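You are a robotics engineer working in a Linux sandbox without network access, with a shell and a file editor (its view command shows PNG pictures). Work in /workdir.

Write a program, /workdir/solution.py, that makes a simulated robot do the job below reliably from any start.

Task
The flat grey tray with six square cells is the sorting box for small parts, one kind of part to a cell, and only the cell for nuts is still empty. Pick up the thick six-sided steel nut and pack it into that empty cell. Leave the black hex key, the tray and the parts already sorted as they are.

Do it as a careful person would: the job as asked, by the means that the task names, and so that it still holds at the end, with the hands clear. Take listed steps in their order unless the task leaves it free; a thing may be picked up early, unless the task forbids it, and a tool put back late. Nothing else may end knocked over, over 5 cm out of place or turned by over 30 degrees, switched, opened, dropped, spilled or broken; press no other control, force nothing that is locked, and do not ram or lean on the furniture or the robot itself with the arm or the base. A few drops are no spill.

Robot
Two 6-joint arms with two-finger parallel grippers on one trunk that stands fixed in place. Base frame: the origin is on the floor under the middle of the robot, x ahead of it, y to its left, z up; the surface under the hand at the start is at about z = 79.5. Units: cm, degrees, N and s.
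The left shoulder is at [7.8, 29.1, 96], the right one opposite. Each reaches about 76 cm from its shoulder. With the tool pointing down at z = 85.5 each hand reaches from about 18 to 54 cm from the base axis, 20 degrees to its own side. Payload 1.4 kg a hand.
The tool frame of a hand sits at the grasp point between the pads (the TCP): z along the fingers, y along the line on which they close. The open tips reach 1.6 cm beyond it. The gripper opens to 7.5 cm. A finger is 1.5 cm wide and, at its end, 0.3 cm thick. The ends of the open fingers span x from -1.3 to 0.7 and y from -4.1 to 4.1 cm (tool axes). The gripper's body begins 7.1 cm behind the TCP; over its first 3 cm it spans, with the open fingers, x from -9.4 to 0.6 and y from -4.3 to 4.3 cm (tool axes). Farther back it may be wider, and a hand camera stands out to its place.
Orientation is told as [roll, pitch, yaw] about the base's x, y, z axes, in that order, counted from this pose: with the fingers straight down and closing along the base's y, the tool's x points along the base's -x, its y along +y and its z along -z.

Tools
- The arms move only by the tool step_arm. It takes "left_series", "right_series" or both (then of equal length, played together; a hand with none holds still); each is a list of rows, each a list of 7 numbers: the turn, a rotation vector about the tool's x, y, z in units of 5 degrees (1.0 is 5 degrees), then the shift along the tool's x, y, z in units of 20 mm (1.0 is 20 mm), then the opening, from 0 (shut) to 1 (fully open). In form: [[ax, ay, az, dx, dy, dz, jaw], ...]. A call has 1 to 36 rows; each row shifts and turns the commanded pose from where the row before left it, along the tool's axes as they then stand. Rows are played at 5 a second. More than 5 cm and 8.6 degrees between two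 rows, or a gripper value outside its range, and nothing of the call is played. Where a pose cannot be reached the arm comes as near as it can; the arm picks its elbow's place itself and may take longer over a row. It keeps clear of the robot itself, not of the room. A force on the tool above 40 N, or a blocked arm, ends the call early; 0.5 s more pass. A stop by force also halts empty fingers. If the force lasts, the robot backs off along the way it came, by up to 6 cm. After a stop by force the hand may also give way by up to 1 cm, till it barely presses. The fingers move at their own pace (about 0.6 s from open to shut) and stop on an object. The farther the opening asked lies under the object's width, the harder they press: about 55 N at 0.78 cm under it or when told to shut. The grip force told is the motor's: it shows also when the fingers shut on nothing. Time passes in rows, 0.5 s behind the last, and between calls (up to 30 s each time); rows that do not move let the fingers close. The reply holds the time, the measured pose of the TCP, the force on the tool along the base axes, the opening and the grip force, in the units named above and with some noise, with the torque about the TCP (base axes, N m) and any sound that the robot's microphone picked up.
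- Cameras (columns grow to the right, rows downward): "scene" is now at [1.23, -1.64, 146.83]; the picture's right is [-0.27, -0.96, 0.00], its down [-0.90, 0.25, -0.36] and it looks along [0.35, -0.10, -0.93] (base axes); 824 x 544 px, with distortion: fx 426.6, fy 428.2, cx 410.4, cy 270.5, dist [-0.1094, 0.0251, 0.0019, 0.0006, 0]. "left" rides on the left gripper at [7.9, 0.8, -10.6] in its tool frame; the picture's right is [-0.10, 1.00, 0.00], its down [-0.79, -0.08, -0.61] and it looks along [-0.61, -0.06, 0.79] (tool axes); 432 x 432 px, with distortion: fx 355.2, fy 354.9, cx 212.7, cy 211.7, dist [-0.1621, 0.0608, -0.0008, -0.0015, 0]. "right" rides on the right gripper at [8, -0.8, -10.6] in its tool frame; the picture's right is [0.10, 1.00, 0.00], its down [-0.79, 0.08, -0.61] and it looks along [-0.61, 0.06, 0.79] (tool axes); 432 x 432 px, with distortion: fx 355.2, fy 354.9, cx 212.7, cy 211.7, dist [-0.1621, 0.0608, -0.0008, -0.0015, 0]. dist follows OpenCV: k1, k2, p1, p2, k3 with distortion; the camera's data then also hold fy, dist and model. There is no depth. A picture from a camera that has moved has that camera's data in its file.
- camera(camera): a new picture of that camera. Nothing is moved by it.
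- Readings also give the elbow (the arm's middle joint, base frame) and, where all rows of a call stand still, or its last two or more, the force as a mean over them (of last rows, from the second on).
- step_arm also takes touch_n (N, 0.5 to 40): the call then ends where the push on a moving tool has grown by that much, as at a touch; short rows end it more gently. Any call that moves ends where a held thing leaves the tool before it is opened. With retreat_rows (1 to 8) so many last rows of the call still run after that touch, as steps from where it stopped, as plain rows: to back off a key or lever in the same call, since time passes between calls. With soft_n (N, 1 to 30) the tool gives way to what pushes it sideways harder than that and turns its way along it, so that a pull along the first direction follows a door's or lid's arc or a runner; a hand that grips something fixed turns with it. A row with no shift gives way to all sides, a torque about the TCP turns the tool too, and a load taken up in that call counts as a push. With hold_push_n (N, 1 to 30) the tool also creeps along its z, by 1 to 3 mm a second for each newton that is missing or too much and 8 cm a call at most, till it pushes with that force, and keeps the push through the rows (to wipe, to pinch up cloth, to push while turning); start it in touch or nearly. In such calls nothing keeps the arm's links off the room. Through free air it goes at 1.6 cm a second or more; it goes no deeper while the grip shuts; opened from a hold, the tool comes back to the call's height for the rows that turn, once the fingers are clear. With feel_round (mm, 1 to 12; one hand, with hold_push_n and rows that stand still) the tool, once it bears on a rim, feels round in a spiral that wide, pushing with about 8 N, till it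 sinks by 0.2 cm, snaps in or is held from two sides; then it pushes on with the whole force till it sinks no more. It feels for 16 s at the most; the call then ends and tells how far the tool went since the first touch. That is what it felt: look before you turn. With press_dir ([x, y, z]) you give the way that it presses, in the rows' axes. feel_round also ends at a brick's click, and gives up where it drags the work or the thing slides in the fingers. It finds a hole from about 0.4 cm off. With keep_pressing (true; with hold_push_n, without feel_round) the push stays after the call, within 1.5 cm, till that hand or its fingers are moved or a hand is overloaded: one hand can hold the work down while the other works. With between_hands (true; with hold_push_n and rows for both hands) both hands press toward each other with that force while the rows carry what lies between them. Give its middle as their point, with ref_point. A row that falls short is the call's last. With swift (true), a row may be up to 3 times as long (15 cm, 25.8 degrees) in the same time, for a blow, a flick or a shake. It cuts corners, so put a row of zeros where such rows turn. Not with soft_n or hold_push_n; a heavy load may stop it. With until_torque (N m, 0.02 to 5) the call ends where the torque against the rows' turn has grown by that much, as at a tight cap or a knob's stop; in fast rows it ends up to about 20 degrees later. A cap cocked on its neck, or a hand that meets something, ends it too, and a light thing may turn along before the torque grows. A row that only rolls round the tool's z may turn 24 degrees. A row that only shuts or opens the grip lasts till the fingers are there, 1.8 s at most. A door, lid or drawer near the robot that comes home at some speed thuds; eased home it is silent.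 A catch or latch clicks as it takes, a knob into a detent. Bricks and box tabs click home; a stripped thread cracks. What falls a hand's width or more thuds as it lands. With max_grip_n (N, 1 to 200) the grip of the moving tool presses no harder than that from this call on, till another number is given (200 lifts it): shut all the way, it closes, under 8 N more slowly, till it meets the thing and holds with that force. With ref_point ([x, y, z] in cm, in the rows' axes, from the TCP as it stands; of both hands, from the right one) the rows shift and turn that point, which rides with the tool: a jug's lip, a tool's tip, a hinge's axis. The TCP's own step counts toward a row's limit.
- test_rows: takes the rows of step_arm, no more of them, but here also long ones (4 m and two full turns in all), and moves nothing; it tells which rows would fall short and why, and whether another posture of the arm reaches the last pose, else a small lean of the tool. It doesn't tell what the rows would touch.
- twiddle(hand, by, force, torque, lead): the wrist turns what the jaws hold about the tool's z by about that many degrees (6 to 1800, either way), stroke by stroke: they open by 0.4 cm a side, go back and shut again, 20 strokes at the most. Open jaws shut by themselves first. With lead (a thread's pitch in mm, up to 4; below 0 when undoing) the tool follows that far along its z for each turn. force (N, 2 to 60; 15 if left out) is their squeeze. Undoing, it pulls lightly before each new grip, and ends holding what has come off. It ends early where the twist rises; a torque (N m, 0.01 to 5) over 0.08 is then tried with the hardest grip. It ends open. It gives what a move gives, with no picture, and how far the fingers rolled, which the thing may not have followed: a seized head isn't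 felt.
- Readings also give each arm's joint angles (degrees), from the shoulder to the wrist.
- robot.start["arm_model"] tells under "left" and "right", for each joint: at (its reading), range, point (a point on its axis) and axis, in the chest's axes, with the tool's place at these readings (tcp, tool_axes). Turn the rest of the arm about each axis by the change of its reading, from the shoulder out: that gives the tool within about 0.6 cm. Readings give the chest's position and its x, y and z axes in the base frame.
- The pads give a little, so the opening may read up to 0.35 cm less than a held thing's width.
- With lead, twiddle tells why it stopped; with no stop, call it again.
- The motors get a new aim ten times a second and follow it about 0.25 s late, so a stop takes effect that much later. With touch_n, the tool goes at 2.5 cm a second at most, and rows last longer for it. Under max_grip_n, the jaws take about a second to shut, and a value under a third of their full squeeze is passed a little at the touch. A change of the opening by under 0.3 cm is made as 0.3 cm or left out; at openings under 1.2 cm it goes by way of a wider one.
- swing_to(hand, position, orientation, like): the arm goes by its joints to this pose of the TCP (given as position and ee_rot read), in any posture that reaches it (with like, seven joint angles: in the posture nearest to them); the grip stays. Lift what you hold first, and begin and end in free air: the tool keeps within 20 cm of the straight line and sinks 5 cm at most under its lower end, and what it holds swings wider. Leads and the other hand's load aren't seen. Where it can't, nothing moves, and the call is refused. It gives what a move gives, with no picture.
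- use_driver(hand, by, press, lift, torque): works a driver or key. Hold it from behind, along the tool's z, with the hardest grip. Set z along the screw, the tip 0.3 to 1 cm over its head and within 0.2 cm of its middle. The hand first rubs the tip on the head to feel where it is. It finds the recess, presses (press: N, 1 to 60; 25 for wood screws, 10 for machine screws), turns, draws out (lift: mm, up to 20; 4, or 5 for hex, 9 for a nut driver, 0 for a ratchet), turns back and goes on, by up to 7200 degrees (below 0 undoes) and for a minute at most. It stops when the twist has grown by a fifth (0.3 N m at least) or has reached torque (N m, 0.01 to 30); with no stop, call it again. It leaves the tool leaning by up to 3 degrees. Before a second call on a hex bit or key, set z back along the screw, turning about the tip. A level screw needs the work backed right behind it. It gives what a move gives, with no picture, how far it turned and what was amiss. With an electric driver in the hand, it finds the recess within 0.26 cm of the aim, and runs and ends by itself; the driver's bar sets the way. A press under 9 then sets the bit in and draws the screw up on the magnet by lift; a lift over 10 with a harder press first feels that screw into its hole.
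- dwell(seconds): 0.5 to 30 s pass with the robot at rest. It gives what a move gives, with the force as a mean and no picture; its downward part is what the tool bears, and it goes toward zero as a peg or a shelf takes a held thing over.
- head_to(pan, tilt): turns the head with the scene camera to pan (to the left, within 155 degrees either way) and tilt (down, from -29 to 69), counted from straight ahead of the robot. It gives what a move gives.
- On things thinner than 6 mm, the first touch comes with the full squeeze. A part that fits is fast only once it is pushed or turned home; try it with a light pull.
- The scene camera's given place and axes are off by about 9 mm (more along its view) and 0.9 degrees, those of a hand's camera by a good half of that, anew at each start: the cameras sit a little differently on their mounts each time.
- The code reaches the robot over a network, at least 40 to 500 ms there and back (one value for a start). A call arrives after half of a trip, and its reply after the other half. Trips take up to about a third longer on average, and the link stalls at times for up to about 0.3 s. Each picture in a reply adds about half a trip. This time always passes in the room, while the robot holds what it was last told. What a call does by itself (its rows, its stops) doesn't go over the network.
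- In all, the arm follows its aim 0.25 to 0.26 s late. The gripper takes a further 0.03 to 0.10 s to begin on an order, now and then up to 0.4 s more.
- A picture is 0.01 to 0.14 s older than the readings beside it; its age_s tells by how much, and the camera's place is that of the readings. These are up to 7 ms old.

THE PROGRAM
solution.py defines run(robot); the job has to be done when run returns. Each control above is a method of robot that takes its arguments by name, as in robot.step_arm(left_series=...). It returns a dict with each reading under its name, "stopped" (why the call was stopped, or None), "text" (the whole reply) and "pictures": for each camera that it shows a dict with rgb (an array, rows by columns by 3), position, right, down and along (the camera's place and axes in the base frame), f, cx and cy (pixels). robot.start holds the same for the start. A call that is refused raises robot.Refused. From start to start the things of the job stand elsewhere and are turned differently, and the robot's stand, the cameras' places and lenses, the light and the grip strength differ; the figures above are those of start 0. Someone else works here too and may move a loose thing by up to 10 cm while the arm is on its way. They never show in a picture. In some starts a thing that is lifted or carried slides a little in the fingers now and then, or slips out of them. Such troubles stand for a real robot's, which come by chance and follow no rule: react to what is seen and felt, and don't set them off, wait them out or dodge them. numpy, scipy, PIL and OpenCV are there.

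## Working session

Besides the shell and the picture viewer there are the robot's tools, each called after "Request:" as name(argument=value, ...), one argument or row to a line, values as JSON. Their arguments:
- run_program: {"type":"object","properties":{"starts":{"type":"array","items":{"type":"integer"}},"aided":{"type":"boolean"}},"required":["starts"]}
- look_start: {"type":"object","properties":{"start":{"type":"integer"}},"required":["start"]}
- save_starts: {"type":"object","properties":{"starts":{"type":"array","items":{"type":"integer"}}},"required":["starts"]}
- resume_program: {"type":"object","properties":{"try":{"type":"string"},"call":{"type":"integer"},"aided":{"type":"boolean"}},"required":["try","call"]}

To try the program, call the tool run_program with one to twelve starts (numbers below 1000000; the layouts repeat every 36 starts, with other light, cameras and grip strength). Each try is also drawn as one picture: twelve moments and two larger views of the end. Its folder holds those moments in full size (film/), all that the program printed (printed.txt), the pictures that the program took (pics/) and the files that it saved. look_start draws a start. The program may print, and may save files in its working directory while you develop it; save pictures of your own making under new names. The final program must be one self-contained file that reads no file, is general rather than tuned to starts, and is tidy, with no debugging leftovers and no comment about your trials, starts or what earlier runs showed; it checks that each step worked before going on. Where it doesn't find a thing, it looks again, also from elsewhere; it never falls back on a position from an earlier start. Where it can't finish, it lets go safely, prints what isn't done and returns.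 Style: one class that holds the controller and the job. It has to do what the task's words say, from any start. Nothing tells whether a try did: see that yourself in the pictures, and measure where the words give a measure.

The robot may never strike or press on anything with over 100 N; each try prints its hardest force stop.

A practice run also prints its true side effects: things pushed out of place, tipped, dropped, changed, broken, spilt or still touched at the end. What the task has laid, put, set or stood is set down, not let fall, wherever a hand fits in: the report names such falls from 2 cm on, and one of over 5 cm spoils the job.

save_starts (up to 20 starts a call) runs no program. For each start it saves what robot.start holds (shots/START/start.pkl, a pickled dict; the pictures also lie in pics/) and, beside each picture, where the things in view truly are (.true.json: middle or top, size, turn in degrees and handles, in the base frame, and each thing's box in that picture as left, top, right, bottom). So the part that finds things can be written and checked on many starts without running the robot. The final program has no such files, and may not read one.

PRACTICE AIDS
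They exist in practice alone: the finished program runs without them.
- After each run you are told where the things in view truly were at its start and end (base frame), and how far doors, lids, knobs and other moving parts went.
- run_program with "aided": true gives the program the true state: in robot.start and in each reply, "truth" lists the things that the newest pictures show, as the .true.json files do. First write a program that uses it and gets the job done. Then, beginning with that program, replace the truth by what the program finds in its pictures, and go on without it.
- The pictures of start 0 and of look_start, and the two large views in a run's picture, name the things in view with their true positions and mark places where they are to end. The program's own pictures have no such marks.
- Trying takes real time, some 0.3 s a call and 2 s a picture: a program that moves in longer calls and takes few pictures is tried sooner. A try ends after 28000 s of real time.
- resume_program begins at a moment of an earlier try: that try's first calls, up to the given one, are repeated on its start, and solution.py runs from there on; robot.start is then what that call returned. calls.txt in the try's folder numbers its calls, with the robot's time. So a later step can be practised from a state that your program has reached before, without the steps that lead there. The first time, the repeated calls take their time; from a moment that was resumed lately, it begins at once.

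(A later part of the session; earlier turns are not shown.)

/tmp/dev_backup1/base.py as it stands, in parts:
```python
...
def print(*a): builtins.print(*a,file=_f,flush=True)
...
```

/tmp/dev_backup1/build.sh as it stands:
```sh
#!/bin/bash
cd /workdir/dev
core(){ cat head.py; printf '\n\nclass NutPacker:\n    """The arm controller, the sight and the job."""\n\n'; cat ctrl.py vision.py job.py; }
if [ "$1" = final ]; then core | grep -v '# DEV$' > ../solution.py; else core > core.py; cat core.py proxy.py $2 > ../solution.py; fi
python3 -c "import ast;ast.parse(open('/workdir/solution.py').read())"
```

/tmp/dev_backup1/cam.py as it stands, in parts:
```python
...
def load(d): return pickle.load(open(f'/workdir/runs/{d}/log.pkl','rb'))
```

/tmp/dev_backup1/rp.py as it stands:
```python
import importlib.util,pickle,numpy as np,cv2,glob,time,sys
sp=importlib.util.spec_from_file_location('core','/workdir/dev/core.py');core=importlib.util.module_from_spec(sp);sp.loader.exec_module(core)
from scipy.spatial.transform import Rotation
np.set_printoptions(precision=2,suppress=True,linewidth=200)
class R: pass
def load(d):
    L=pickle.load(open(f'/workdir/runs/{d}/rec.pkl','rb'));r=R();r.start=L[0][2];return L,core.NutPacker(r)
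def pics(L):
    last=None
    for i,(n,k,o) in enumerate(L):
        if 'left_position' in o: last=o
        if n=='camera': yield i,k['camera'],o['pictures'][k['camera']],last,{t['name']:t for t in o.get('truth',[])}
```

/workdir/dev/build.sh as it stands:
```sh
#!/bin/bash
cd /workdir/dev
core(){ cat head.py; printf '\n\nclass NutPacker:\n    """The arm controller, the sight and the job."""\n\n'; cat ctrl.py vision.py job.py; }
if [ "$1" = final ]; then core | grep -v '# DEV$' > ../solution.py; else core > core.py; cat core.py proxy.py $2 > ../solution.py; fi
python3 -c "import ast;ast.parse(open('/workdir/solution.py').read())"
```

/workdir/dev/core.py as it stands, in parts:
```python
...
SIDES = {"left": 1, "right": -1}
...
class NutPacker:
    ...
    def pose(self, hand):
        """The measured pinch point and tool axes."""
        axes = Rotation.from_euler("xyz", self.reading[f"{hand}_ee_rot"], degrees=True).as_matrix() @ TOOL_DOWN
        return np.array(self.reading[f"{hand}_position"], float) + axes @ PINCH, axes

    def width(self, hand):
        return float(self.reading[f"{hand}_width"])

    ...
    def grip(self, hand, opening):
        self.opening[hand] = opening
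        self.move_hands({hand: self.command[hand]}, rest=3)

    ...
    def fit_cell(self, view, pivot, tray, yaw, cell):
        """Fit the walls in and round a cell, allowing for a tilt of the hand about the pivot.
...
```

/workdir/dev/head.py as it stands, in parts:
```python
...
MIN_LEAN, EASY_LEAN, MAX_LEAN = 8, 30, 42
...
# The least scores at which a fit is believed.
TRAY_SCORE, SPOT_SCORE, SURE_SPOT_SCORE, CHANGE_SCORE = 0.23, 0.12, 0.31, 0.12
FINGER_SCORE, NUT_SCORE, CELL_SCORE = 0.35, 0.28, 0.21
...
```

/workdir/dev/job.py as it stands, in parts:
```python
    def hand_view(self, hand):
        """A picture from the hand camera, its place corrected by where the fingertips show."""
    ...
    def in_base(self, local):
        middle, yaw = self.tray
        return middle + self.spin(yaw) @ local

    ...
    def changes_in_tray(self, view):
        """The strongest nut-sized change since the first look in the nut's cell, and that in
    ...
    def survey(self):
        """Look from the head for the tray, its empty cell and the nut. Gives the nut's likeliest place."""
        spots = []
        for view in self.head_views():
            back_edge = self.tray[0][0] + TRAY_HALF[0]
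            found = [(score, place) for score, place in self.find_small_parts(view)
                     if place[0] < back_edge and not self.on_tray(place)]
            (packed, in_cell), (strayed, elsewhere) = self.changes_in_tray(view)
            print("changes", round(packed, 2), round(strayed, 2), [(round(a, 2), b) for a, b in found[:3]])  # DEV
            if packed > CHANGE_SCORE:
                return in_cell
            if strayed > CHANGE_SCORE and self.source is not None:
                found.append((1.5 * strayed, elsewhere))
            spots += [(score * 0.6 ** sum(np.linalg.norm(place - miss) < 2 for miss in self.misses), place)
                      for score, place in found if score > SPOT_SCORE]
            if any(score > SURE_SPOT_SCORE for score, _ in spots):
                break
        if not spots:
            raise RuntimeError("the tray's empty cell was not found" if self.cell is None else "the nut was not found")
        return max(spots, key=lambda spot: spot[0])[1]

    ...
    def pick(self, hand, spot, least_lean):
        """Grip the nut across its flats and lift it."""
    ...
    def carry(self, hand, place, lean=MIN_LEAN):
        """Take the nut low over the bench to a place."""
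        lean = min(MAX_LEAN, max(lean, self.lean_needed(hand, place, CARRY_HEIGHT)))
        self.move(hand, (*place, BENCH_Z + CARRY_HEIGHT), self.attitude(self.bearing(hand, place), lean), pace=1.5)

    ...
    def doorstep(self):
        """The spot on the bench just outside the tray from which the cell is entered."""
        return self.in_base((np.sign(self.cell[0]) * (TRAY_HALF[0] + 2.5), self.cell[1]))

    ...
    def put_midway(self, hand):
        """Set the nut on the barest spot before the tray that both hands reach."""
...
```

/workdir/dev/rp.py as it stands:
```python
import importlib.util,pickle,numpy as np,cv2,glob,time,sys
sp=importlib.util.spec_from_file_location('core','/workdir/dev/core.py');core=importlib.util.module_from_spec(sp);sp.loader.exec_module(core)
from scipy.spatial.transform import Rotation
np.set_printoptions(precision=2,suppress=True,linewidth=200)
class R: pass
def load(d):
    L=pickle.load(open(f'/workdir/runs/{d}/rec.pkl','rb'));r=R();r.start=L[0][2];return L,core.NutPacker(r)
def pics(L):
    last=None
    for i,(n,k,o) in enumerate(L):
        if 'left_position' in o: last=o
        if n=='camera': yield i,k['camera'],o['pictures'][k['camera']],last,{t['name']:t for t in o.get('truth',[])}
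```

```bash
cd /workdir/dev && cat > summ.py <<'E'
import sys,re,glob,pickle,numpy as np
for d in sorted(glob.glob(f'/workdir/runs/{sys.argv[1]}_*'),key=lambda s:int(s.split('start')[-1])):
    t=open(d+'/out.txt').read()
    g=lambda k:' '.join(re.findall(rf'^{k} (\S+)',t,re.M))
    touch=re.findall(r'^touch \S+ (\S+)',t,re.M)
    L=pickle.load(open(d+'/rec.pkl','rb'))
    w=[];low=9;q=99
    for n,k,o in L:
        for h in('left','right'):
            if h+'_series' in k:
                q=min(q,o[h+'_joint angles'][3])
                if k[h+'_series'][-1][6]==0: w.append(o[h+'_width'])
    print(d.split('/')[-1],'nut',g('nut'),'| along',*touch,'| cell',g('cell'),'| fill',g('fill'),'| set',g('set'),'| chg',g('changes'),'| w',min(w or [0]),max(w or [0]),'q4',q,'|',[s[:30] for s in re.findall(r'Setback: (.*)',t)],t.strip().split('\n')[-1][:8])
E
python3 summ.py 009; python3 summ.py 008 | sed 's/.*| w/w/'
```

```text
009_start21 nut 0.66 0.53 0.57 0.56 | along -0.42 -0.2 | cell 0.36 0.33 | fill 0.05 | set -0.06 | chg 0.0 0.28 | w 1.52 1.54 q4 41.3 | [] Done: th
009_start22 nut 0.18 0.54 0.56 0.58 | along 0.06 | cell 0.27 0.31 | fill 0.09 | set 0.03 | chg 0.0 0.0 0.24 | w 1.52 1.52 q4 42.7 | ['no nut lies where it was expec'] Done: th
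009_start23 nut 0.57 0.43 0.56 | along -0.29 | cell 0.36 0.32 | fill 0.05 | set 0.12 | chg 0.0 0.3 | w 1.52 1.52 q4 41.4 | [] Done: th
009_start24 nut 0.5 0.12 0.52 0.55 0.38 | along -0.17 | cell 0.32 0.3 | fill 0.11 | set 0.04 | chg 0.0 0.01 0.24 | w 1.51 1.51 q4 41.2 | ['no nut lies where it was expec'] Done: th
009_start25 nut 0.47 0.4 0.52 0.5 | along -0.43 -0.21 | cell 0.31 0.3 | fill 0.06 | set 0.82 | chg 0.0 0.38 | w 1.52 1.52 q4 41.2 | [] Done: th
009_start26 nut 0.56 0.12 0.61 0.56 0.65 0.65 | along -0.97 0.06 | cell 0.37 0.39 | fill 0.07 | set -0.0 | chg 0.0 0.0 0.28 | w 1.51 1.51 q4 40.7 | ['no nut lies where it was expec'] Done: th
009_start27 nut 0.51 0.54 0.35 | along -0.31 | cell 0.36 0.35 | fill 0.19 | set -0.15 | chg 0.0 0.27 | w 1.51 1.51 q4 42.0 | [] Done: th
009_start28 nut 0.51 0.46 0.36 | along -0.22 | cell 0.25 0.29 | fill 0.11 | set 0.13 | chg 0.0 0.34 | w 1.51 1.53 q4 42.2 | [] Done: th
009_start29 nut 0.46 0.48 0.4 0.35 | along -0.42 -0.11 | cell 0.31 0.29 | fill 0.12 | set -0.01 | chg 0.0 0.19 | w 1.51 1.55 q4 40.5 | [] Done: th
009_start30 nut 0.5 0.45 0.39 | along 0.09 | cell 0.3 0.31 | fill 0.06 | set 0.01 | chg 0.0 0.28 | w 1.53 1.53 q4 40.5 | [] Done: th
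009_start31 nut 0.51 0.47 0.44 | along -0.3 | cell 0.34 0.38 | fill 0.06 | set 0.77 | chg 0.0 0.25 | w 1.51 1.51 q4 43.8 | [] Done: th
009_start32 nut 0.49 0.52 0.55 | along 0.01 | cell 0.29 0.3 | fill 0.07 | set 0.69 | chg 0.0 0.27 | w 1.51 1.51 q4 42.0 | [] Done: th
w 1.5 1.5 q4 41.1 | [] Done: th
w 1.51 1.51 q4 41.7 | [] Done: th
w 1.7 1.72 q4 42.6 | [] Done: th
w 1.52 1.52 q4 43.1 | [] Done: th
w 1.51 1.54 q4 43.7 | ['no nut lies where it was expec'] Done: th
w 1.5 1.5 q4 41.5 | [] Done: th
w 1.5 1.52 q4 41.4 | ['no nut lies where it was expec'] Done: th
w 1.51 1.53 q4 43.1 | [] Done: th
w 1.52 1.52 q4 42.2 | [] Done: th
w 1.53 1.53 q4 42.1 | [] Done: th
w 1.52 1.52 q4 41.7 | [] Done: th
w 1.53 1.53 q4 40.3 | [] Done: th
```

```bash
cd /workdir/dev && python3 - <<'E'
def sub(f,a,b):
    s=open(f).read(); assert s.count(a)==1,(f,a,s.count(a)); open(f,'w').write(s.replace(a,b))
sub('job.py','''            (packed, in_cell), (strayed, elsewhere) = self.changes_in_tray(view)
            print("changes", round(packed, 2), round(strayed, 2), [(round(a, 2), b) for a, b in found[:3]])  # DEV
            if packed > CHANGE_SCORE:
                return in_cell
            if strayed > CHANGE_SCORE and self.source is not None:
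                found.append((1.5 * strayed, elsewhere))
''','''            print("spots", [(round(a, 2), b) for a, b in found[:3]])  # DEV
            if self.source is not None:
                (packed, in_cell), (strayed, elsewhere) = self.changes_in_tray(view)
                print("changes", round(packed, 2), round(strayed, 2), elsewhere)  # DEV
                if packed > PACKED_SCORE:
                    return in_cell
                if strayed > STRAY_SCORE:
                    found.append((1.5 * strayed, elsewhere))
''')
sub('head.py','TRAY_SCORE, SPOT_SCORE, SURE_SPOT_SCORE, CHANGE_SCORE = 0.23, 0.12, 0.31, 0.12','''TRAY_SCORE, SPOT_SCORE, SURE_SPOT_SCORE = 0.23, 0.12, 0.31
PACKED_SCORE, STRAY_SCORE = 0.09, 0.13''')
E
cat > faults.py <<'E'

# ---- fault injection for development
_T={t['name']:t for t in []}
_r2=run
def _drop(self,hand,local):
    self.carry(hand,self.doorstep())
    cell=self.in_base(self.cell)
    self.carry(hand,cell)
    view=self.hand_view(hand)
    s,floor=self.fit_cell(view,self.pose(hand)[0],self.tray[0],self.tray[1],self.cell)
    self.carry(hand,floor[:2]+local)
    self.robot.step_arm(**{hand+'_series':[[0]*6+[0.4]]*3})
    self.grip(hand,0)
    raise RuntimeError('injected drop')
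def run(robot):
    nut=[t for t in robot.start['truth'] if t['name']=='nut'][0]['centre'][:2]
    mode=MODES[min(MODES,key=lambda k:np.hypot(k[0]-nut[0],k[1]-nut[1]))]
    print('MODE',mode)
    P=NutPacker;n=[0]
    if mode[0]=='drop':
        old=P.place
        def place(self,hand):
            n[0]+=1
            if n[0]==1: _drop(self,hand,np.array(mode[1:]))
            old(self,hand)
        P.place=place
    if mode[0]=='relay':
        old=P.fetch
        def fetch(self,spot):
            n[0]+=1
            if self.source is None:
                h='left' if spot[1]>0 else 'right';self.pick(h,spot,MIN_LEAN);self.put_midway(h)
            else: old(self,spot)
        P.fetch=fetch
    if mode[0]=='screw':
        old=P.find_small_parts
        def f(self,view):
            r=old(self,view);n[0]+=1
            return [x for x in r[1:]] if n[0]==1 else r
        P.find_small_parts=f
    if mode[0]=='doubt':
        old=P.hover_over_cell
        def f(self,hand,lean,sure):
            r=old(self,hand,lean,sure);n[0]+=1
            return None if n[0]==1 else r
        P.hover_over_cell=f
    _r2(robot)
MODES={(40.4,14.6):('drop',-4.8,0.),(42.7,3.2):('drop',0.,4.65),(44.2,4.9):('drop',-8.,0.),(39.1,1.4):('drop',-2.5,-7.5),
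(39.9,10.6):('drop',-3.3,3.3),(46.6,14.0):('relay',),(45.6,0.3):('screw',),(40.4,-1.3):('doubt',),(40.9,15.5):('drop',0.,0.),(46.4,14.1):('doubt',)}
E
./build.sh dev faults.py
```

```text
(no output)
```

Request:
run_program(
  starts=[1,2,3,4,5,9,10,33,34,35],
  aided=true,
)

```text
start 1: the program ran to its end; ended at 53 s after 30 calls; force stops 0; side effects: none; picture: runs/010_start1/film.png
truly, at the start (base frame, cm): nut middle [40.4, 14.6, 79.9], turned 2.0 degrees; middle front tray well top [52.8, 0.0, 79.8], turned -90.0 degrees; hex key middle [41.3, -5.8, 79.9], turned 68.0 degrees; bolt middle [52.8, 9.4, 80.8], turned -90.0 degrees; bolt middle [52.7, -9.2, 80.8], turned -90.0 degrees; six-well puck tray middle [57.5, 0.0, 80.1], turned -90.0 degrees; bolt middle [62.3, 9.2, 80.8], turned -90.0 degrees; bolt middle [62.3, -9.2, 80.8], turned -90.0 degrees; insulating tape middle [62.3, 0.0, 80.8], turned -90.0 degrees; puck carrier middle [69.5, 29.0, 80.1], turned -90.0 degrees
truly, at the end (base frame, cm): nut middle [50.4, 0.3, 80.3], turned -150.0 degrees; middle front tray well top [52.8, 0.0, 79.8], turned -90.0 degrees; hex key middle [41.3, -5.8, 79.9], turned 68.0 degrees
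truly, parts that move: start button slides from 0 (shut) to 4 (open) mm: -0 at the start, -0 to -0 on the way, -0 at the end; reset button slides from 0 (shut) to 4 (open) mm: -0 at the start, -0 to -0 on the way, -0 at the end; stop button slides from 0 (shut) to 4 (open) mm: -0 at the start, -0 to -0 on the way, -0 at the end; jog button slides from 0 (shut) to 4 (open) mm: -0 at the start, -0 to -0 on the way, -0 at the end; read button slides from 0 (shut) to 4 (open) mm: -0 at the start, -0 to -0 on the way, -0 at the end

start 2: the program ran to its end; ended at 101 s after 72 calls; force stops 0; side effects: none; picture: runs/010_start2/film.png
truly, at the start (base frame, cm): nut middle [42.7, 3.2, 79.9], turned -79.0 degrees; middle front tray well top [50.7, 5.0, 79.8], turned -90.0 degrees; hex key middle [38.4, -5.0, 79.9], turned -90.0 degrees; bolt middle [50.7, 14.4, 80.8], turned -90.0 degrees; bolt middle [50.6, -4.2, 80.8], turned -90.0 degrees; six-well puck tray middle [55.4, 5.0, 80.1], turned -90.0 degrees; bolt middle [60.2, 14.2, 80.8], turned -90.0 degrees; bolt middle [60.2, -4.2, 80.8], turned -90.0 degrees; insulating tape middle [60.2, 5.0, 80.8], turned -90.0 degrees
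truly, at the end (base frame, cm): nut middle [50.4, 5.1, 80.3], turned -29.0 degrees; middle front tray well top [50.6, 4.9, 79.8], turned -90.0 degrees; hex key middle [38.4, -5.0, 79.9], turned -90.0 degrees; bolt middle [50.6, 14.3, 80.8], turned -90.0 degrees
truly, parts that move: stop button slides from 0 (shut) to 4 (open) mm: -0 at the start, -0 to -0 on the way, -0 at the end; reset button slides from 0 (shut) to 4 (open) mm: -0 at the start, -0 to -0 on the way, -0 at the end; start button slides from 0 (shut) to 4 (open) mm: -0 at the start, -0 to -0 on the way, -0 at the end; jog button slides from 0 (shut) to 4 (open) mm: -0 at the start, -0 to -0 on the way, -0 at the end; read button slides from 0 (shut) to 4 (open) mm: -0 at the start, -0 to -0 on the way, -0 at the end

start 3: the program ran to its end; ended at 145 s after 104 calls; force stops 0; side effects: none; picture: runs/010_start3/film.png
truly, at the start (base frame, cm): nut middle [44.2, 4.9, 79.9], turned 144.0 degrees; middle front tray well top [58.9, 0.0, 79.8], turned -90.0 degrees; hex key middle [44.8, -8.3, 79.9], turned -70.0 degrees; bolt middle [58.9, 9.4, 80.8], turned -90.0 degrees; bolt middle [58.8, -9.2, 80.8], turned -90.0 degrees; six-well puck tray middle [63.6, 0.0, 80.1], turned -90.0 degrees; bolt middle [68.4, 9.2, 80.8], turned -90.0 degrees; insulating tape middle [68.4, 0.0, 80.8], turned -90.0 degrees
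truly, at the end (base frame, cm): nut middle [58.5, 0.1, 80.7], turned 71.0 degrees; middle front tray well top [58.9, 0.0, 79.8], turned -90.0 degrees; hex key middle [44.8, -8.3, 79.9], turned -70.0 degrees
truly, parts that move: stop button slides from 0 (shut) to 4 (open) mm: -0 at the start, -0 to -0 on the way, -0 at the end; start button slides from 0 (shut) to 4 (open) mm: -0 at the start, -0 to -0 on the way, -0 at the end; reset button slides from 0 (shut) to 4 (open) mm: -0 at the start, -0 to -0 on the way, -0 at the end; jog button slides from 0 (shut) to 4 (open) mm: -0 at the start, -0 to -0 on the way, -0 at the end; read button slides from 0 (shut) to 4 (open) mm: -0 at the start, -0 to -0 on the way, -0 at the end; zero button slides from 0 (shut) to 4 (open) mm: -0 at the start, -0 to -0 on the way, -0 at the end

start 4: the program ran to its end; ended at 186 s after 109 calls; force stops 0; side effects: none; picture: runs/010_start4/film.png
truly, at the start (base frame, cm): nut middle [39.1, 1.4, 79.9], turned 38.0 degrees; middle front tray well top [60.3, -4.2, 79.8], turned -90.0 degrees; hex key middle [39.5, -21.8, 79.9], turned -115.0 degrees; bolt middle [60.2, -13.4, 80.8], turned -90.0 degrees; bolt middle [60.3, 5.2, 80.8], turned -90.0 degrees; six-well puck tray middle [65.0, -4.2, 80.1], turned -90.0 degrees; bolt middle [69.8, -13.4, 80.8], turned -90.0 degrees; bolt middle [69.8, 5.0, 80.8], turned -90.0 degrees; insulating tape middle [69.8, -4.2, 80.8], turned -90.0 degrees
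truly, at the end (base frame, cm): nut middle [60.2, -4.1, 80.3], turned 25.0 degrees; middle front tray well top [60.2, -4.1, 79.8], turned -90.0 degrees; hex key middle [39.5, -21.8, 79.9], turned -115.0 degrees
truly, parts that move: stop button slides from 0 (shut) to 4 (open) mm: -0 at the start, -0 to -0 on the way, -0 at the end; jog button slides from 0 (shut) to 4 (open) mm: -0 at the start, -0 to -0 on the way, -0 at the end; reset button slides from 0 (shut) to 4 (open) mm: -0 at the start, -0 to -0 on the way, -0 at the end; read button slides from 0 (shut) to 4 (open) mm: -0 at the start, -0 to -0 on the way, -0 at the end; start button slides from 0 (shut) to 4 (open) mm: -0 at the start, -0 to -0 on the way, -0 at the end; zero button slides from 0 (shut) to 4 (open) mm: -0 at the start, -0 to -0 on the way, -0 at the end

start 5: the program ran to its end; ended at 50 s after 30 calls; force stops 0; side effects: none; picture: runs/010_start5/film.png
truly, at the start (base frame, cm): nut middle [39.9, 10.6, 79.9], turned 49.0 degrees; middle front tray well top [51.8, -5.0, 79.8], turned -90.0 degrees; hex key middle [40.5, -17.0, 79.9], turned -110.0 degrees; bolt middle [51.8, 4.4, 80.8], turned -90.0 degrees; bolt middle [51.7, -14.2, 80.8], turned -90.0 degrees; six-well puck tray middle [56.5, -5.0, 80.1], turned -90.0 degrees; bolt middle [61.3, 4.2, 80.8], turned -90.0 degrees; insulating tape middle [61.3, -5.0, 80.8], turned -90.0 degrees; bolt middle [61.3, -14.2, 80.8], turned -90.0 degrees
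truly, at the end (base frame, cm): nut middle [48.9, -1.5, 80.7], turned 16.0 degrees; middle front tray well top [51.8, -5.0, 79.8], turned -90.0 degrees; hex key middle [40.5, -17.0, 79.9], turned -110.0 degrees; bolt middle [51.7, -14.2, 80.8], turned -90.0 degrees
truly, parts that move: start button slides from 0 (shut) to 4 (open) mm: -0 at the start, -0 to -0 on the way, -0 at the end; stop button slides from 0 (shut) to 4 (open) mm: -0 at the start, -0 to -0 on the way, -0 at the end; reset button slides from 0 (shut) to 4 (open) mm: -0 at the start, -0 to -0 on the way, -0 at the end; jog button slides from 0 (shut) to 4 (open) mm: -0 at the start, -0 to -0 on the way, -0 at the end; read button slides from 0 (shut) to 4 (open) mm: -0 at the start, -0 to -0 on the way, -0 at the end

start 9: the program ran to its end; ended at 66 s after 40 calls; force stops 0; side effects: none; picture: runs/010_start9/film.png
truly, at the start (base frame, cm): nut middle [45.6, 0.3, 79.9], turned -23.0 degrees; middle front tray well top [55.5, -5.0, 79.8], turned -90.0 degrees; hex key middle [43.2, -15.0, 79.9], turned -90.0 degrees; bolt middle [55.4, -14.2, 80.8], turned -90.0 degrees; bolt middle [55.5, 4.4, 80.8], turned -90.0 degrees; six-well puck tray middle [60.2, -5.0, 80.1], turned -90.0 degrees; bolt middle [65.0, -14.2, 80.8], turned -90.0 degrees; insulating tape middle [65.0, -5.0, 80.8], turned -90.0 degrees; bolt middle [65.0, 4.2, 80.8], turned -90.0 degrees
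truly, at the end (base frame, cm): nut middle [55.2, -5.0, 80.3], turned -33.0 degrees; middle front tray well top [55.5, -5.0, 79.8], turned -90.0 degrees; hex key middle [43.2, -15.0, 79.9], turned -90.0 degrees
truly, parts that move: stop button slides from 0 (shut) to 4 (open) mm: -0 at the start, -0 to -0 on the way, -0 at the end; reset button slides from 0 (shut) to 4 (open) mm: -0 at the start, -0 to -0 on the way, -0 at the end; start button slides from 0 (shut) to 4 (open) mm: -0 at the start, -0 to -0 on the way, -0 at the end; jog button slides from 0 (shut) to 4 (open) mm: -0 at the start, -0 to -0 on the way, -0 at the end; read button slides from 0 (shut) to 4 (open) mm: -0 at the start, -0 to -0 on the way, -0 at the end

start 10: the program ran to its end; ended at 89 s after 46 calls; force stops 0; side effects: none; picture: runs/010_start10/film.png
truly, at the start (base frame, cm): nut middle [40.4, -1.3, 79.9], turned -146.0 degrees; middle front tray well top [55.3, 1.2, 79.8], turned -90.0 degrees; hex key middle [49.7, -21.3, 79.9], turned 81.0 degrees; bolt middle [55.3, 10.6, 80.8], turned -90.0 degrees; bolt middle [55.2, -8.0, 80.8], turned -90.0 degrees; six-well puck tray middle [60.0, 1.2, 80.1], turned -90.0 degrees; bolt middle [64.8, 10.4, 80.8], turned -90.0 degrees; puck carrier middle [64.5, 24.0, 80.1], turned -90.0 degrees; insulating tape middle [64.8, 1.2, 80.8], turned -90.0 degrees; bolt middle [64.8, -8.0, 80.8], turned -90.0 degrees
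truly, at the end (base frame, cm): nut middle [55.1, 1.2, 80.3], turned -152.0 degrees; middle front tray well top [55.3, 1.2, 79.8], turned -90.0 degrees; hex key middle [49.7, -21.3, 79.9], turned 81.0 degrees
truly, parts that move: start button slides from 0 (shut) to 4 (open) mm: -0 at the start, -0 to -0 on the way, -0 at the end; stop button slides from 0 (shut) to 4 (open) mm: -0 at the start, -0 to -0 on the way, -0 at the end; reset button slides from 0 (shut) to 4 (open) mm: -0 at the start, -0 to -0 on the way, -0 at the end; jog button slides from 0 (shut) to 4 (open) mm: -0 at the start, -0 to -0 on the way, -0 at the end; read button slides from 0 (shut) to 4 (open) mm: -0 at the start, -0 to -0 on the way, -0 at the end; direction switch turns from -30 (shut) to 30 (open) degrees: -30 at the start, -30 to -30 on the way, -30 at the end

start 33: the program ran to its end; ended at 48 s after 30 calls; force stops 0; side effects: none; picture: runs/010_start33/film.png
truly, at the start (base frame, cm): nut middle [40.9, 15.5, 79.9], turned -116.0 degrees; middle front tray well top [53.2, 0.0, 79.8], turned -90.0 degrees; hex key middle [42.6, -11.0, 79.9], turned 79.0 degrees; bolt middle [53.2, 9.4, 80.8], turned -90.0 degrees; bolt middle [53.1, -9.2, 80.8], turned -90.0 degrees; six-well puck tray middle [57.9, 0.0, 80.1], turned -90.0 degrees; bolt middle [62.7, 9.2, 80.8], turned -90.0 degrees; insulating tape middle [62.7, 0.0, 80.8], turned -90.0 degrees; bolt middle [62.7, -9.2, 80.8], turned -90.0 degrees
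truly, at the end (base frame, cm): nut middle [53.4, 0.2, 80.3], turned -151.0 degrees; middle front tray well top [53.2, 0.0, 79.8], turned -90.0 degrees; hex key middle [42.6, -11.0, 79.9], turned 79.0 degrees
truly, parts that move: start button slides from 0 (shut) to 4 (open) mm: -0 at the start, -0 to -0 on the way, -0 at the end; stop button slides from 0 (shut) to 4 (open) mm: -0 at the start, -0 to -0 on the way, -0 at the end; reset button slides from 0 (shut) to 4 (open) mm: -0 at the start, -0 to -0 on the way, -0 at the end; jog button slides from 0 (shut) to 4 (open) mm: -0 at the start, -0 to -0 on the way, -0 at the end; read button slides from 0 (shut) to 4 (open) mm: -0 at the start, -0 to -0 on the way, -0 at the end

start 34: the program ran to its end; ended at 102 s after 70 calls; force stops 0; side effects: none; picture: runs/010_start34/film.png
truly, at the start (base frame, cm): nut middle [46.6, 14.0, 79.9], turned 160.0 degrees; middle front tray well top [60.3, -5.2, 79.8], turned -90.0 degrees; hex key middle [41.4, -26.8, 79.9], turned -91.0 degrees; bolt middle [60.3, 4.2, 80.8], turned -90.0 degrees; bolt middle [60.2, -14.4, 80.8], turned -90.0 degrees; six-well puck tray middle [65.0, -5.2, 80.1], turned -90.0 degrees
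truly, at the end (base frame, cm): nut middle [60.3, -5.4, 80.3], turned 141.0 degrees; middle front tray well top [60.4, -5.3, 79.8], turned -90.0 degrees; hex key middle [41.4, -26.8, 79.9], turned -91.0 degrees
truly, parts that move: start button slides from 0 (shut) to 4 (open) mm: -0 at the start, -0 to -0 on the way, -0 at the end; stop button slides from 0 (shut) to 4 (open) mm: -0 at the start, -0 to -0 on the way, -0 at the end; reset button slides from 0 (shut) to 4 (open) mm: -0 at the start, -0 to -0 on the way, -0 at the end; jog button slides from 0 (shut) to 4 (open) mm: -0 at the start, -0 to -0 on the way, -0 at the end; read button slides from 0 (shut) to 4 (open) mm: -0 at the start, -0 to -0 on the way, -0 at the end; zero button slides from 0 (shut) to 4 (open) mm: -0 at the start, -0 to -0 on the way, -0 at the end

start 35: the program ran to its end; ended at 67 s after 47 calls; force stops 0; side effects: none; picture: runs/010_start35/film.png
truly, at the start (base frame, cm): nut middle [46.4, 14.1, 79.9], turned 44.0 degrees; middle front tray well top [60.3, 0.3, 79.8], turned -90.0 degrees; hex key middle [46.6, -10.4, 79.9], turned 130.0 degrees; bolt middle [60.3, 9.7, 80.8], turned -90.0 degrees; bolt middle [60.2, -8.9, 80.8], turned -90.0 degrees; six-well puck tray middle [65.0, 0.3, 80.1], turned -90.0 degrees
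truly, at the end (base frame, cm): nut middle [59.7, 0.8, 80.3], turned 32.0 degrees; middle front tray well top [60.3, 0.3, 79.8], turned -90.0 degrees; hex key middle [46.6, -10.4, 79.9], turned 130.0 degrees
truly, parts that move: start button slides from 0 (shut) to 4 (open) mm: -0 at the start, -0 to -0 on the way, -0 at the end; stop button slides from 0 (shut) to 4 (open) mm: -0 at the start, -0 to -0 on the way, -0 at the end; reset button slides from 0 (shut) to 4 (open) mm: -0 at the start, -0 to -0 on the way, -0 at the end; jog button slides from 0 (shut) to 4 (open) mm: -0 at the start, -0 to -0 on the way, -0 at the end; read button slides from 0 (shut) to 4 (open) mm: -0 at the start, -0 to -0 on the way, -0 at the end; zero button slides from 0 (shut) to 4 (open) mm: -0 at the start, -0 to -0 on the way, -0 at the end; direction switch turns from -30 (shut) to 30 (open) degrees: -30 at the start, -30 to -30 on the way, -30 at the end
```

```bash
cd /workdir/runs && for i in 2 3 4 5 9 34 ; do echo "== $i"; cat 010_start$i/out.txt | sed 's/array//g; s/np.float64//g' | cut -c1-110 | grep -v '^fetch\|^cell\|^fill'; done; cd ../dev; python3 - <<'E'
from rp import *
for d in (2,3,4,5):
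    L,P=load(f'010_start{d}')
    for i,c,p,last,tr in pics(L):
        if c=='scene' and 'nut' in tr: print(d,i,tr['nut']['centre'],tr['nut']['tilt'])
E
```

```text
== 2
MODE ('drop', 0.0, 4.65)
spots [(0.61, ([42.75,  3.  ])), (0.24, ([40.65, -7.5 ])), (0.12, ([ 40.35, -10.5 ]))]
survey [42.75  3.  ] (([55.2,  4.4]), 0.0) [-4.75  0.  ]
nut 0.4 [42.69  2.21] -18
nut 0.4 [42.6   2.32] -21
nut 0.25 [42.39  2.6 ] -19
touch 79.73 -0.34 0.23
Setback: injected drop.
spots [(0.22, ([40.8, -7.5])), (0.11, ([ 40.35, -10.5 ]))]
changes 0.0 0.28 [51.3   9.65]
survey [51.3   9.65] (([55.2,  4.4]), 0.0) [-4.75  0.  ]
nut 0.39 [51.39  8.6 ] -23
nut 0.31 [50.8   8.23] -25
nut 0.35 [50.7   8.91] -28
touch 80.86 -0.52 -0.08
nut 0.36 [50.8   9.19] -30
touch 80.88 -0.31 0.29
set 0.04 [50.76  4.46 80.58]
spots [(0.23, ([40.8, -7.5])), (0.11, ([ 40.35, -10.5 ]))]
changes 0.24 0.1 [63.9 16.7]
survey [50.55  4.7 ] (([55.2,  4.4]), 0.0) [-4.75  0.  ]
Done: the nut lies in the tray's empty cell.
== 3
MODE ('drop', -8.0, 0.0)
spots [(0.63, ([45. ,  5.7])), (0.09, ([ 49.05, -11.55]))]
survey [45.   5.7] (([63.6,  0.4]), 0.0) [-4.75  0.  ]
nut 0.47 [44.37  3.68] -33
nut 0.5 [44.07  3.76] -30
nut 0.34 [43.79  4.  ] 21
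touch 79.75 -0.49 0.1
nut 0.39 [43.78  4.11] 20
touch 79.77 -0.16 0.13
Setback: injected drop.
spots [(0.11, ([ 49.05, -11.55])), (0.1, ([51.9 ,  1.05])), (0.04, ([ 72.45, -28.95]))]
changes 0.01 0.01 [69.3  4.6]
spots [(0.1, ([ 48.9 , -11.55])), (0.04, ([51.6,  0.9])), (0.02, ([63.  , 23.25]))]
changes 0.02 0.07 [69.6  12.85]
spots [(0.19, ([ 49.2, -11.7])), (0.07, ([ 72.6, -29.4])), (0.06, ([52.05,  0.9 ]))]
changes 0.01 0.05 [68.85 10.15]
spots [(0.12, ([51.9,  0.9])), (0.11, ([ 49.05, -11.55])), (0.06, ([ 72.3 , -29.55]))]
changes 0.03 0.07 [69.3  14.05]
survey [ 49.2 -11.7] (([63.6,  0.4]), 0.0) [-4.75  0.  ]
nut 0.25 [ 45.97 -11.54] -32
Setback: no nut lies where it was expected.
spots [(0.15, ([ 49.05, -11.55])), (0.14, ([51.9,  0.9])), (0.07, ([ 72.45, -29.1 ]))]
changes 0.01 0.08 [73.05 -1.7 ]
spots [(0.11, ([51.6,  0.9])), (0.09, ([ 48.9 , -11.55]))]
changes 0.02 0.05 [ 60.   -12.95]
spots [(0.13, ([ 72.45, -30.  ])), (0.13, ([52.05,  0.9 ])), (0.12, ([ 49.2, -11.7]))]
changes 0.01 0.07 [72.15  4.75]
spots [(0.12, ([51.9,  0.9])), (0.11, ([ 49.05, -11.55])), (0.03, ([ 72.3 , -29.25]))]
changes 0.02 0.06 [68.55 -8.15]
survey [51.9  0.9] (([63.6,  0.4]), 0.0) [-4.75  0.  ]
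nut 0.36 [51.36 -1.65] -13
nut 0.31 [51.17 -1.35] 21
nut 0.3 [51.25 -1.17] 3
nut 0.35 [50.83 -0.88] 10
touch 80.1 -0.63 -0.05
nut 0.33 [50.84 -0.99] 10
touch 80.06 -0.04 -0.02
set -0.06 [58.2  -0.52 81.3 ]
spots [(0.12, ([ 49.05, -11.55])), (0.03, ([ 72.3 , -29.25]))]
changes 0.34 0.06 [64.65  1.  ]
survey [58.95  0.85] (([63.6,  0.4]), 0.0) [-4.75  0.  ]
Done: the nut lies in the tray's empty cell.
== 4
MODE ('drop', -2.5, -7.5)
spots [(0.6, ([38.25,  1.95])), (0.24, ([ 39.9, -11.7])), (0.04, ([ 38.55, -15.6 ]))]
survey [38.25  1.95] (([63.8, -4.2]), 0.0) [-4.75  0.  ]
nut 0.64 [38.59  2.59] -23
nut 0.12 [39.05  5.05] -13
Setback: no nut lies where it was expected.
spots [(0.47, ([42.6 , -4.65])), (0.23, ([ 39.9, -11.7])), (0.04, ([ 38.55, -15.6 ]))]
survey [42.6  -4.65] (([63.8, -4.2]), 0.0) [-4.75  0.  ]
nut 0.62 [42.96 -4.02] -28
nut 0.56 [42.91 -4.18] -28
nut 0.57 [42.92 -4.48] -27
touch 79.64 -0.16 -0.23
Setback: injected drop.
spots [(0.24, ([ 39.9, -11.7])), (0.04, ([ 38.55, -15.6 ])), (0.03, ([46.05,  9.45]))]
changes 0.0 0.25 [ 56.  -10.8]
survey [ 56.  -10.8] (([63.8, -4.2]), 0.0) [-4.75  0.  ]
nut 0.63 [ 57.75 -10.43] 17
nut 0.52 [ 57.84 -10.57] -35
nut 0.61 [ 56.45 -11.35] -40
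touch 81.05 -1.64 -0.36
nut 0.63 [ 56.6  -11.41] 23
touch 80.99 0.13 -0.26
Setback: the fingers did not close on the nut.
spots [(0.24, ([ 39.9, -11.7])), (0.04, ([ 38.55, -15.6 ])), (0.02, ([46.05,  9.45]))]
changes 0.01 0.21 [ 57.05 -11.4 ]
survey [ 57.05 -11.4 ] (([63.8, -4.2]), 0.0) [-4.75  0.  ]
nut 0.64 [ 57.96 -10.69] -39
nut 0.59 [ 57.95 -10.76] 19
nut 0.62 [ 57.49 -10.98] 22
touch 80.25 -0.47 0.19
nut 0.62 [ 57.44 -11.  ] 21
touch 80.26 -0.28 0.11
set 0.68 [60.13 -3.8  81.09]
spots [(0.24, ([ 39.9, -11.7])), (0.04, ([ 38.55, -15.6 ])), (0.03, ([ 38.85, -26.55]))]
changes 0.31 0.07 [ 68.6 -12.3]
survey [59.75 -3.9 ] (([63.8, -4.2]), 0.0) [-4.75  0.  ]
Done: the nut lies in the tray's empty cell.
== 5
MODE ('drop', -3.3, 3.3)
spots [(0.71, ([41.55, 12.75])), (0.06, ([41.25, -9.45])), (0.05, ([ 42.45, -20.7 ]))]
survey [41.55 12.75] (([58. , -3.4]), 0.0) [-4.75  0.  ]
nut 0.52 [39.93 10.33] -11
nut 0.53 [39.73 10.1 ] -8
nut 0.34 [39.63 10.16] -7
touch 79.57 -0.15 0.1
Setback: injected drop.
spots [(0.06, ([41.25, -9.45])), (0.05, ([ 42.45, -20.7 ])), (0.04, ([ 43.35, -15.75]))]
changes 0.34 0.0 [56.35  1.85]
survey [50.05  0.5 ] (([58. , -3.4]), 0.0) [-4.75  0.  ]
Done: the nut lies in the tray's empty cell.
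== 9
MODE ('screw',)
spots [(0.19, ([ 45.6, -22.2])), (0.17, ([ 46.2, -18.9]))]
spots [(0.59, ([46.95, -1.5 ])), (0.21, ([ 46.95, -19.35])), (0.05, ([ 46.5, -22.5]))]
survey [46.95 -1.5 ] (([61.4, -7.2]), 0.0) [-4.75  0.  ]
nut 0.61 [45.26  0.55] -25
nut 0.59 [45.24  0.51] 35
nut 0.63 [45.23  0.35] -23
touch 79.62 -0.11 -0.12
set 0.1 [54.99 -4.85 80.56]
spots [(0.17, ([ 46.05, -19.05])), (0.15, ([ 45.6, -22.2])), (0.02, ([ 52.8 , -37.65]))]
changes 0.36 0.07 [ 66.95 -11.4 ]
survey [55.85 -6.9 ] (([60.2, -7.2]), 0.0) [-4.75  0.  ]
Done: the nut lies in the tray's empty cell.
== 34
MODE ('relay',)
spots [(0.5, ([47.4, 13.5])), (0.27, ([ 41.85, -12.15])), (0.18, ([ 44.55, -31.65]))]
survey [47.4 13.5] (([65. , -5.6]), 0.5) [-4.75  0.  ]
nut 0.56 [46.22 14.26] -21
nut 0.54 [46.3  14.34] 41
nut 0.42 [46.51 14.38] -21
touch 79.37 0.14 0.06
midway [47.5 -6. ] 0.06096076965332031
set 0.0 [47.53 -5.96 79.98]
spots [(0.41, ([48.6 , -6.75])), (0.25, ([ 41.85, -12.15])), (0.16, ([ 44.55, -31.65]))]
changes 0.01 0.01 [62.81  4.88]
survey [48.6  -6.75] (([65. , -5.6]), 0.5) [-4.75  0.  ]
nut 0.64 [47.33 -6.68] 25
nut 0.59 [47.36 -6.6 ] -36
nut 0.65 [47.35 -6.64] -35
touch 79.49 -0.04 -0.08
set 0.07 [60.21 -5.54 80.44]
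spots [(0.25, ([ 41.85, -12.15])), (0.17, ([ 44.55, -31.65])), (0.03, ([ 67.35, -29.85]))]
changes 0.32 0.08 [ 55.36 -18.13]
survey [61.25 -5.63] (([65. , -5.6]), 0.5) [-4.75  0.  ]
Done: the nut lies in the tray's empty cell.
2 3 [42.7, 3.2, 79.9] 0
2 30 [50.7, 9.5, 81.1] 0
2 72 [50.4, 5.1, 80.3] 0
3 3 [44.2, 4.9, 79.9] 0
3 41 [51.2, -0.3, 80.3] 90
3 43 [51.2, -0.3, 80.3] 90
3 45 [51.2, -0.3, 80.3] 90
3 47 [51.2, -0.3, 80.3] 90
3 52 [51.2, -0.3, 80.3] 90
3 54 [51.2, -0.3, 80.3] 90
3 56 [51.2, -0.3, 80.3] 90
3 58 [51.2, -0.3, 80.3] 90
3 104 [58.5, 0.1, 80.7] 90
4 3 [39.1, 1.4, 79.9] 0
4 11 [43.3, -5.0, 79.9] 0
4 38 [57.7, -11.3, 80.3] 0
4 65 [57.8, -11.5, 80.3] 0
4 109 [60.2, -4.1, 80.3] 0
5 3 [39.9, 10.6, 79.9] 0
5 30 [48.9, -1.5, 80.7] 37
```

```bash
cd /workdir/dev && cat > t15.py <<'E'
from rp import *
from core import *
import os
for d in sorted(os.listdir('../runs')):
    if d[:3] not in('007','008','009'): continue
    L,P=load(d);o=[];prev=None
    for i,(n,k,r) in enumerate(L):
        if 'left_position' in r: P.reading=r
        tr={t['name']:t for t in r.get('truth',[])}
        for h in SIDES:
            if 1.2<P.width(h)<2 and 'nut' in tr and n=='step_arm':
                pt,ax=P.pose(h);rel=(np.array(tr['nut']['centre'])-pt)@ax
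                o.append((i,rel,tr['nut']['tilt'],round(np.degrees(np.arccos(-ax[2,2])))))
    if len(o)>1:
        j=[(np.linalg.norm(b[1]-a[1]),b[0],abs((b[2]-a[2]))-abs(b[3]-a[3])) for a,b in zip(o,o[1:]) if b[0]-a[0]<4]
        print(d,'jump',round(max(j)[0],2),'at',max(j)[1]-o[0][0],'tilt jump',max(x[2] for x in j),end=' | ')
L,P=load('010_start3')
ims=[p['rgb'][:330] for i,c,p,last,tr in pics(L) if c!='scene' and i>45][:4]
cv2.imwrite('/tmp/a.png',cv2.cvtColor(np.hstack(ims),cv2.COLOR_RGB2BGR))
E
python3 t15.py
```

```text
007_start0 jump 0.2 at 1 tilt jump 1 | 007_start1 jump 0.36 at 2 tilt jump 1 | 007_start10 jump 0.26 at 2 tilt jump 1 | 007_start2 jump 0.32 at 2 tilt jump 1 | 007_start3 jump 0.42 at 2 tilt jump 1 | 007_start4 jump 0.51 at 2 tilt jump 0 | 007_start5 jump 0.47 at 2 tilt jump 1 | 007_start7 jump 3.17 at 8 tilt jump 1 | 007_start8 jump 0.53 at 2 tilt jump 1 | 007_start9 jump 0.37 at 5 tilt jump 1 | 008_start11 jump 0.52 at 2 tilt jump 0 | 008_start12 jump 0.32 at 2 tilt jump 1 | 008_start13 jump 0.33 at 2 tilt jump 0 | 008_start14 jump 0.33 at 2 tilt jump 1 | 008_start15 jump 0.28 at 74 tilt jump 1 | 008_start16 jump 0.67 at 2 tilt jump 1 | 008_start17 jump 0.66 at 2 tilt jump 1 | 008_start18 jump 0.67 at 2 tilt jump 0 | 008_start19 jump 0.51 at 2 tilt jump 1 | 008_start20 jump 0.34 at 5 tilt jump 1 | 008_start6 jump 0.6 at 2 tilt jump 0 | 008_start7 jump 0.94 at 2 tilt jump 1 | 009_start21 jump 0.44 at 2 tilt jump 1 | 009_start22 jump 0.33 at 3 tilt jump 1 | 009_start23 jump 0.34 at 2 tilt jump 1 | 009_start24 jump 0.36 at 2 tilt jump 0 | 009_start25 jump 0.33 at 3 tilt jump 0 | 009_start26 jump 0.51 at 2 tilt jump 1 | 009_start27 jump 0.53 at 3 tilt jump 0 | 009_start28 jump 0.3 at 3 tilt jump 0 | 009_start29 jump 0.9 at 2 tilt jump 1 | 009_start30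 jump 0.69 at 2 tilt jump 1 | 009_start31 jump 0.32 at 2 tilt jump 1 | 009_start32 jump 0.28 at 2 tilt jump 1 | 
```

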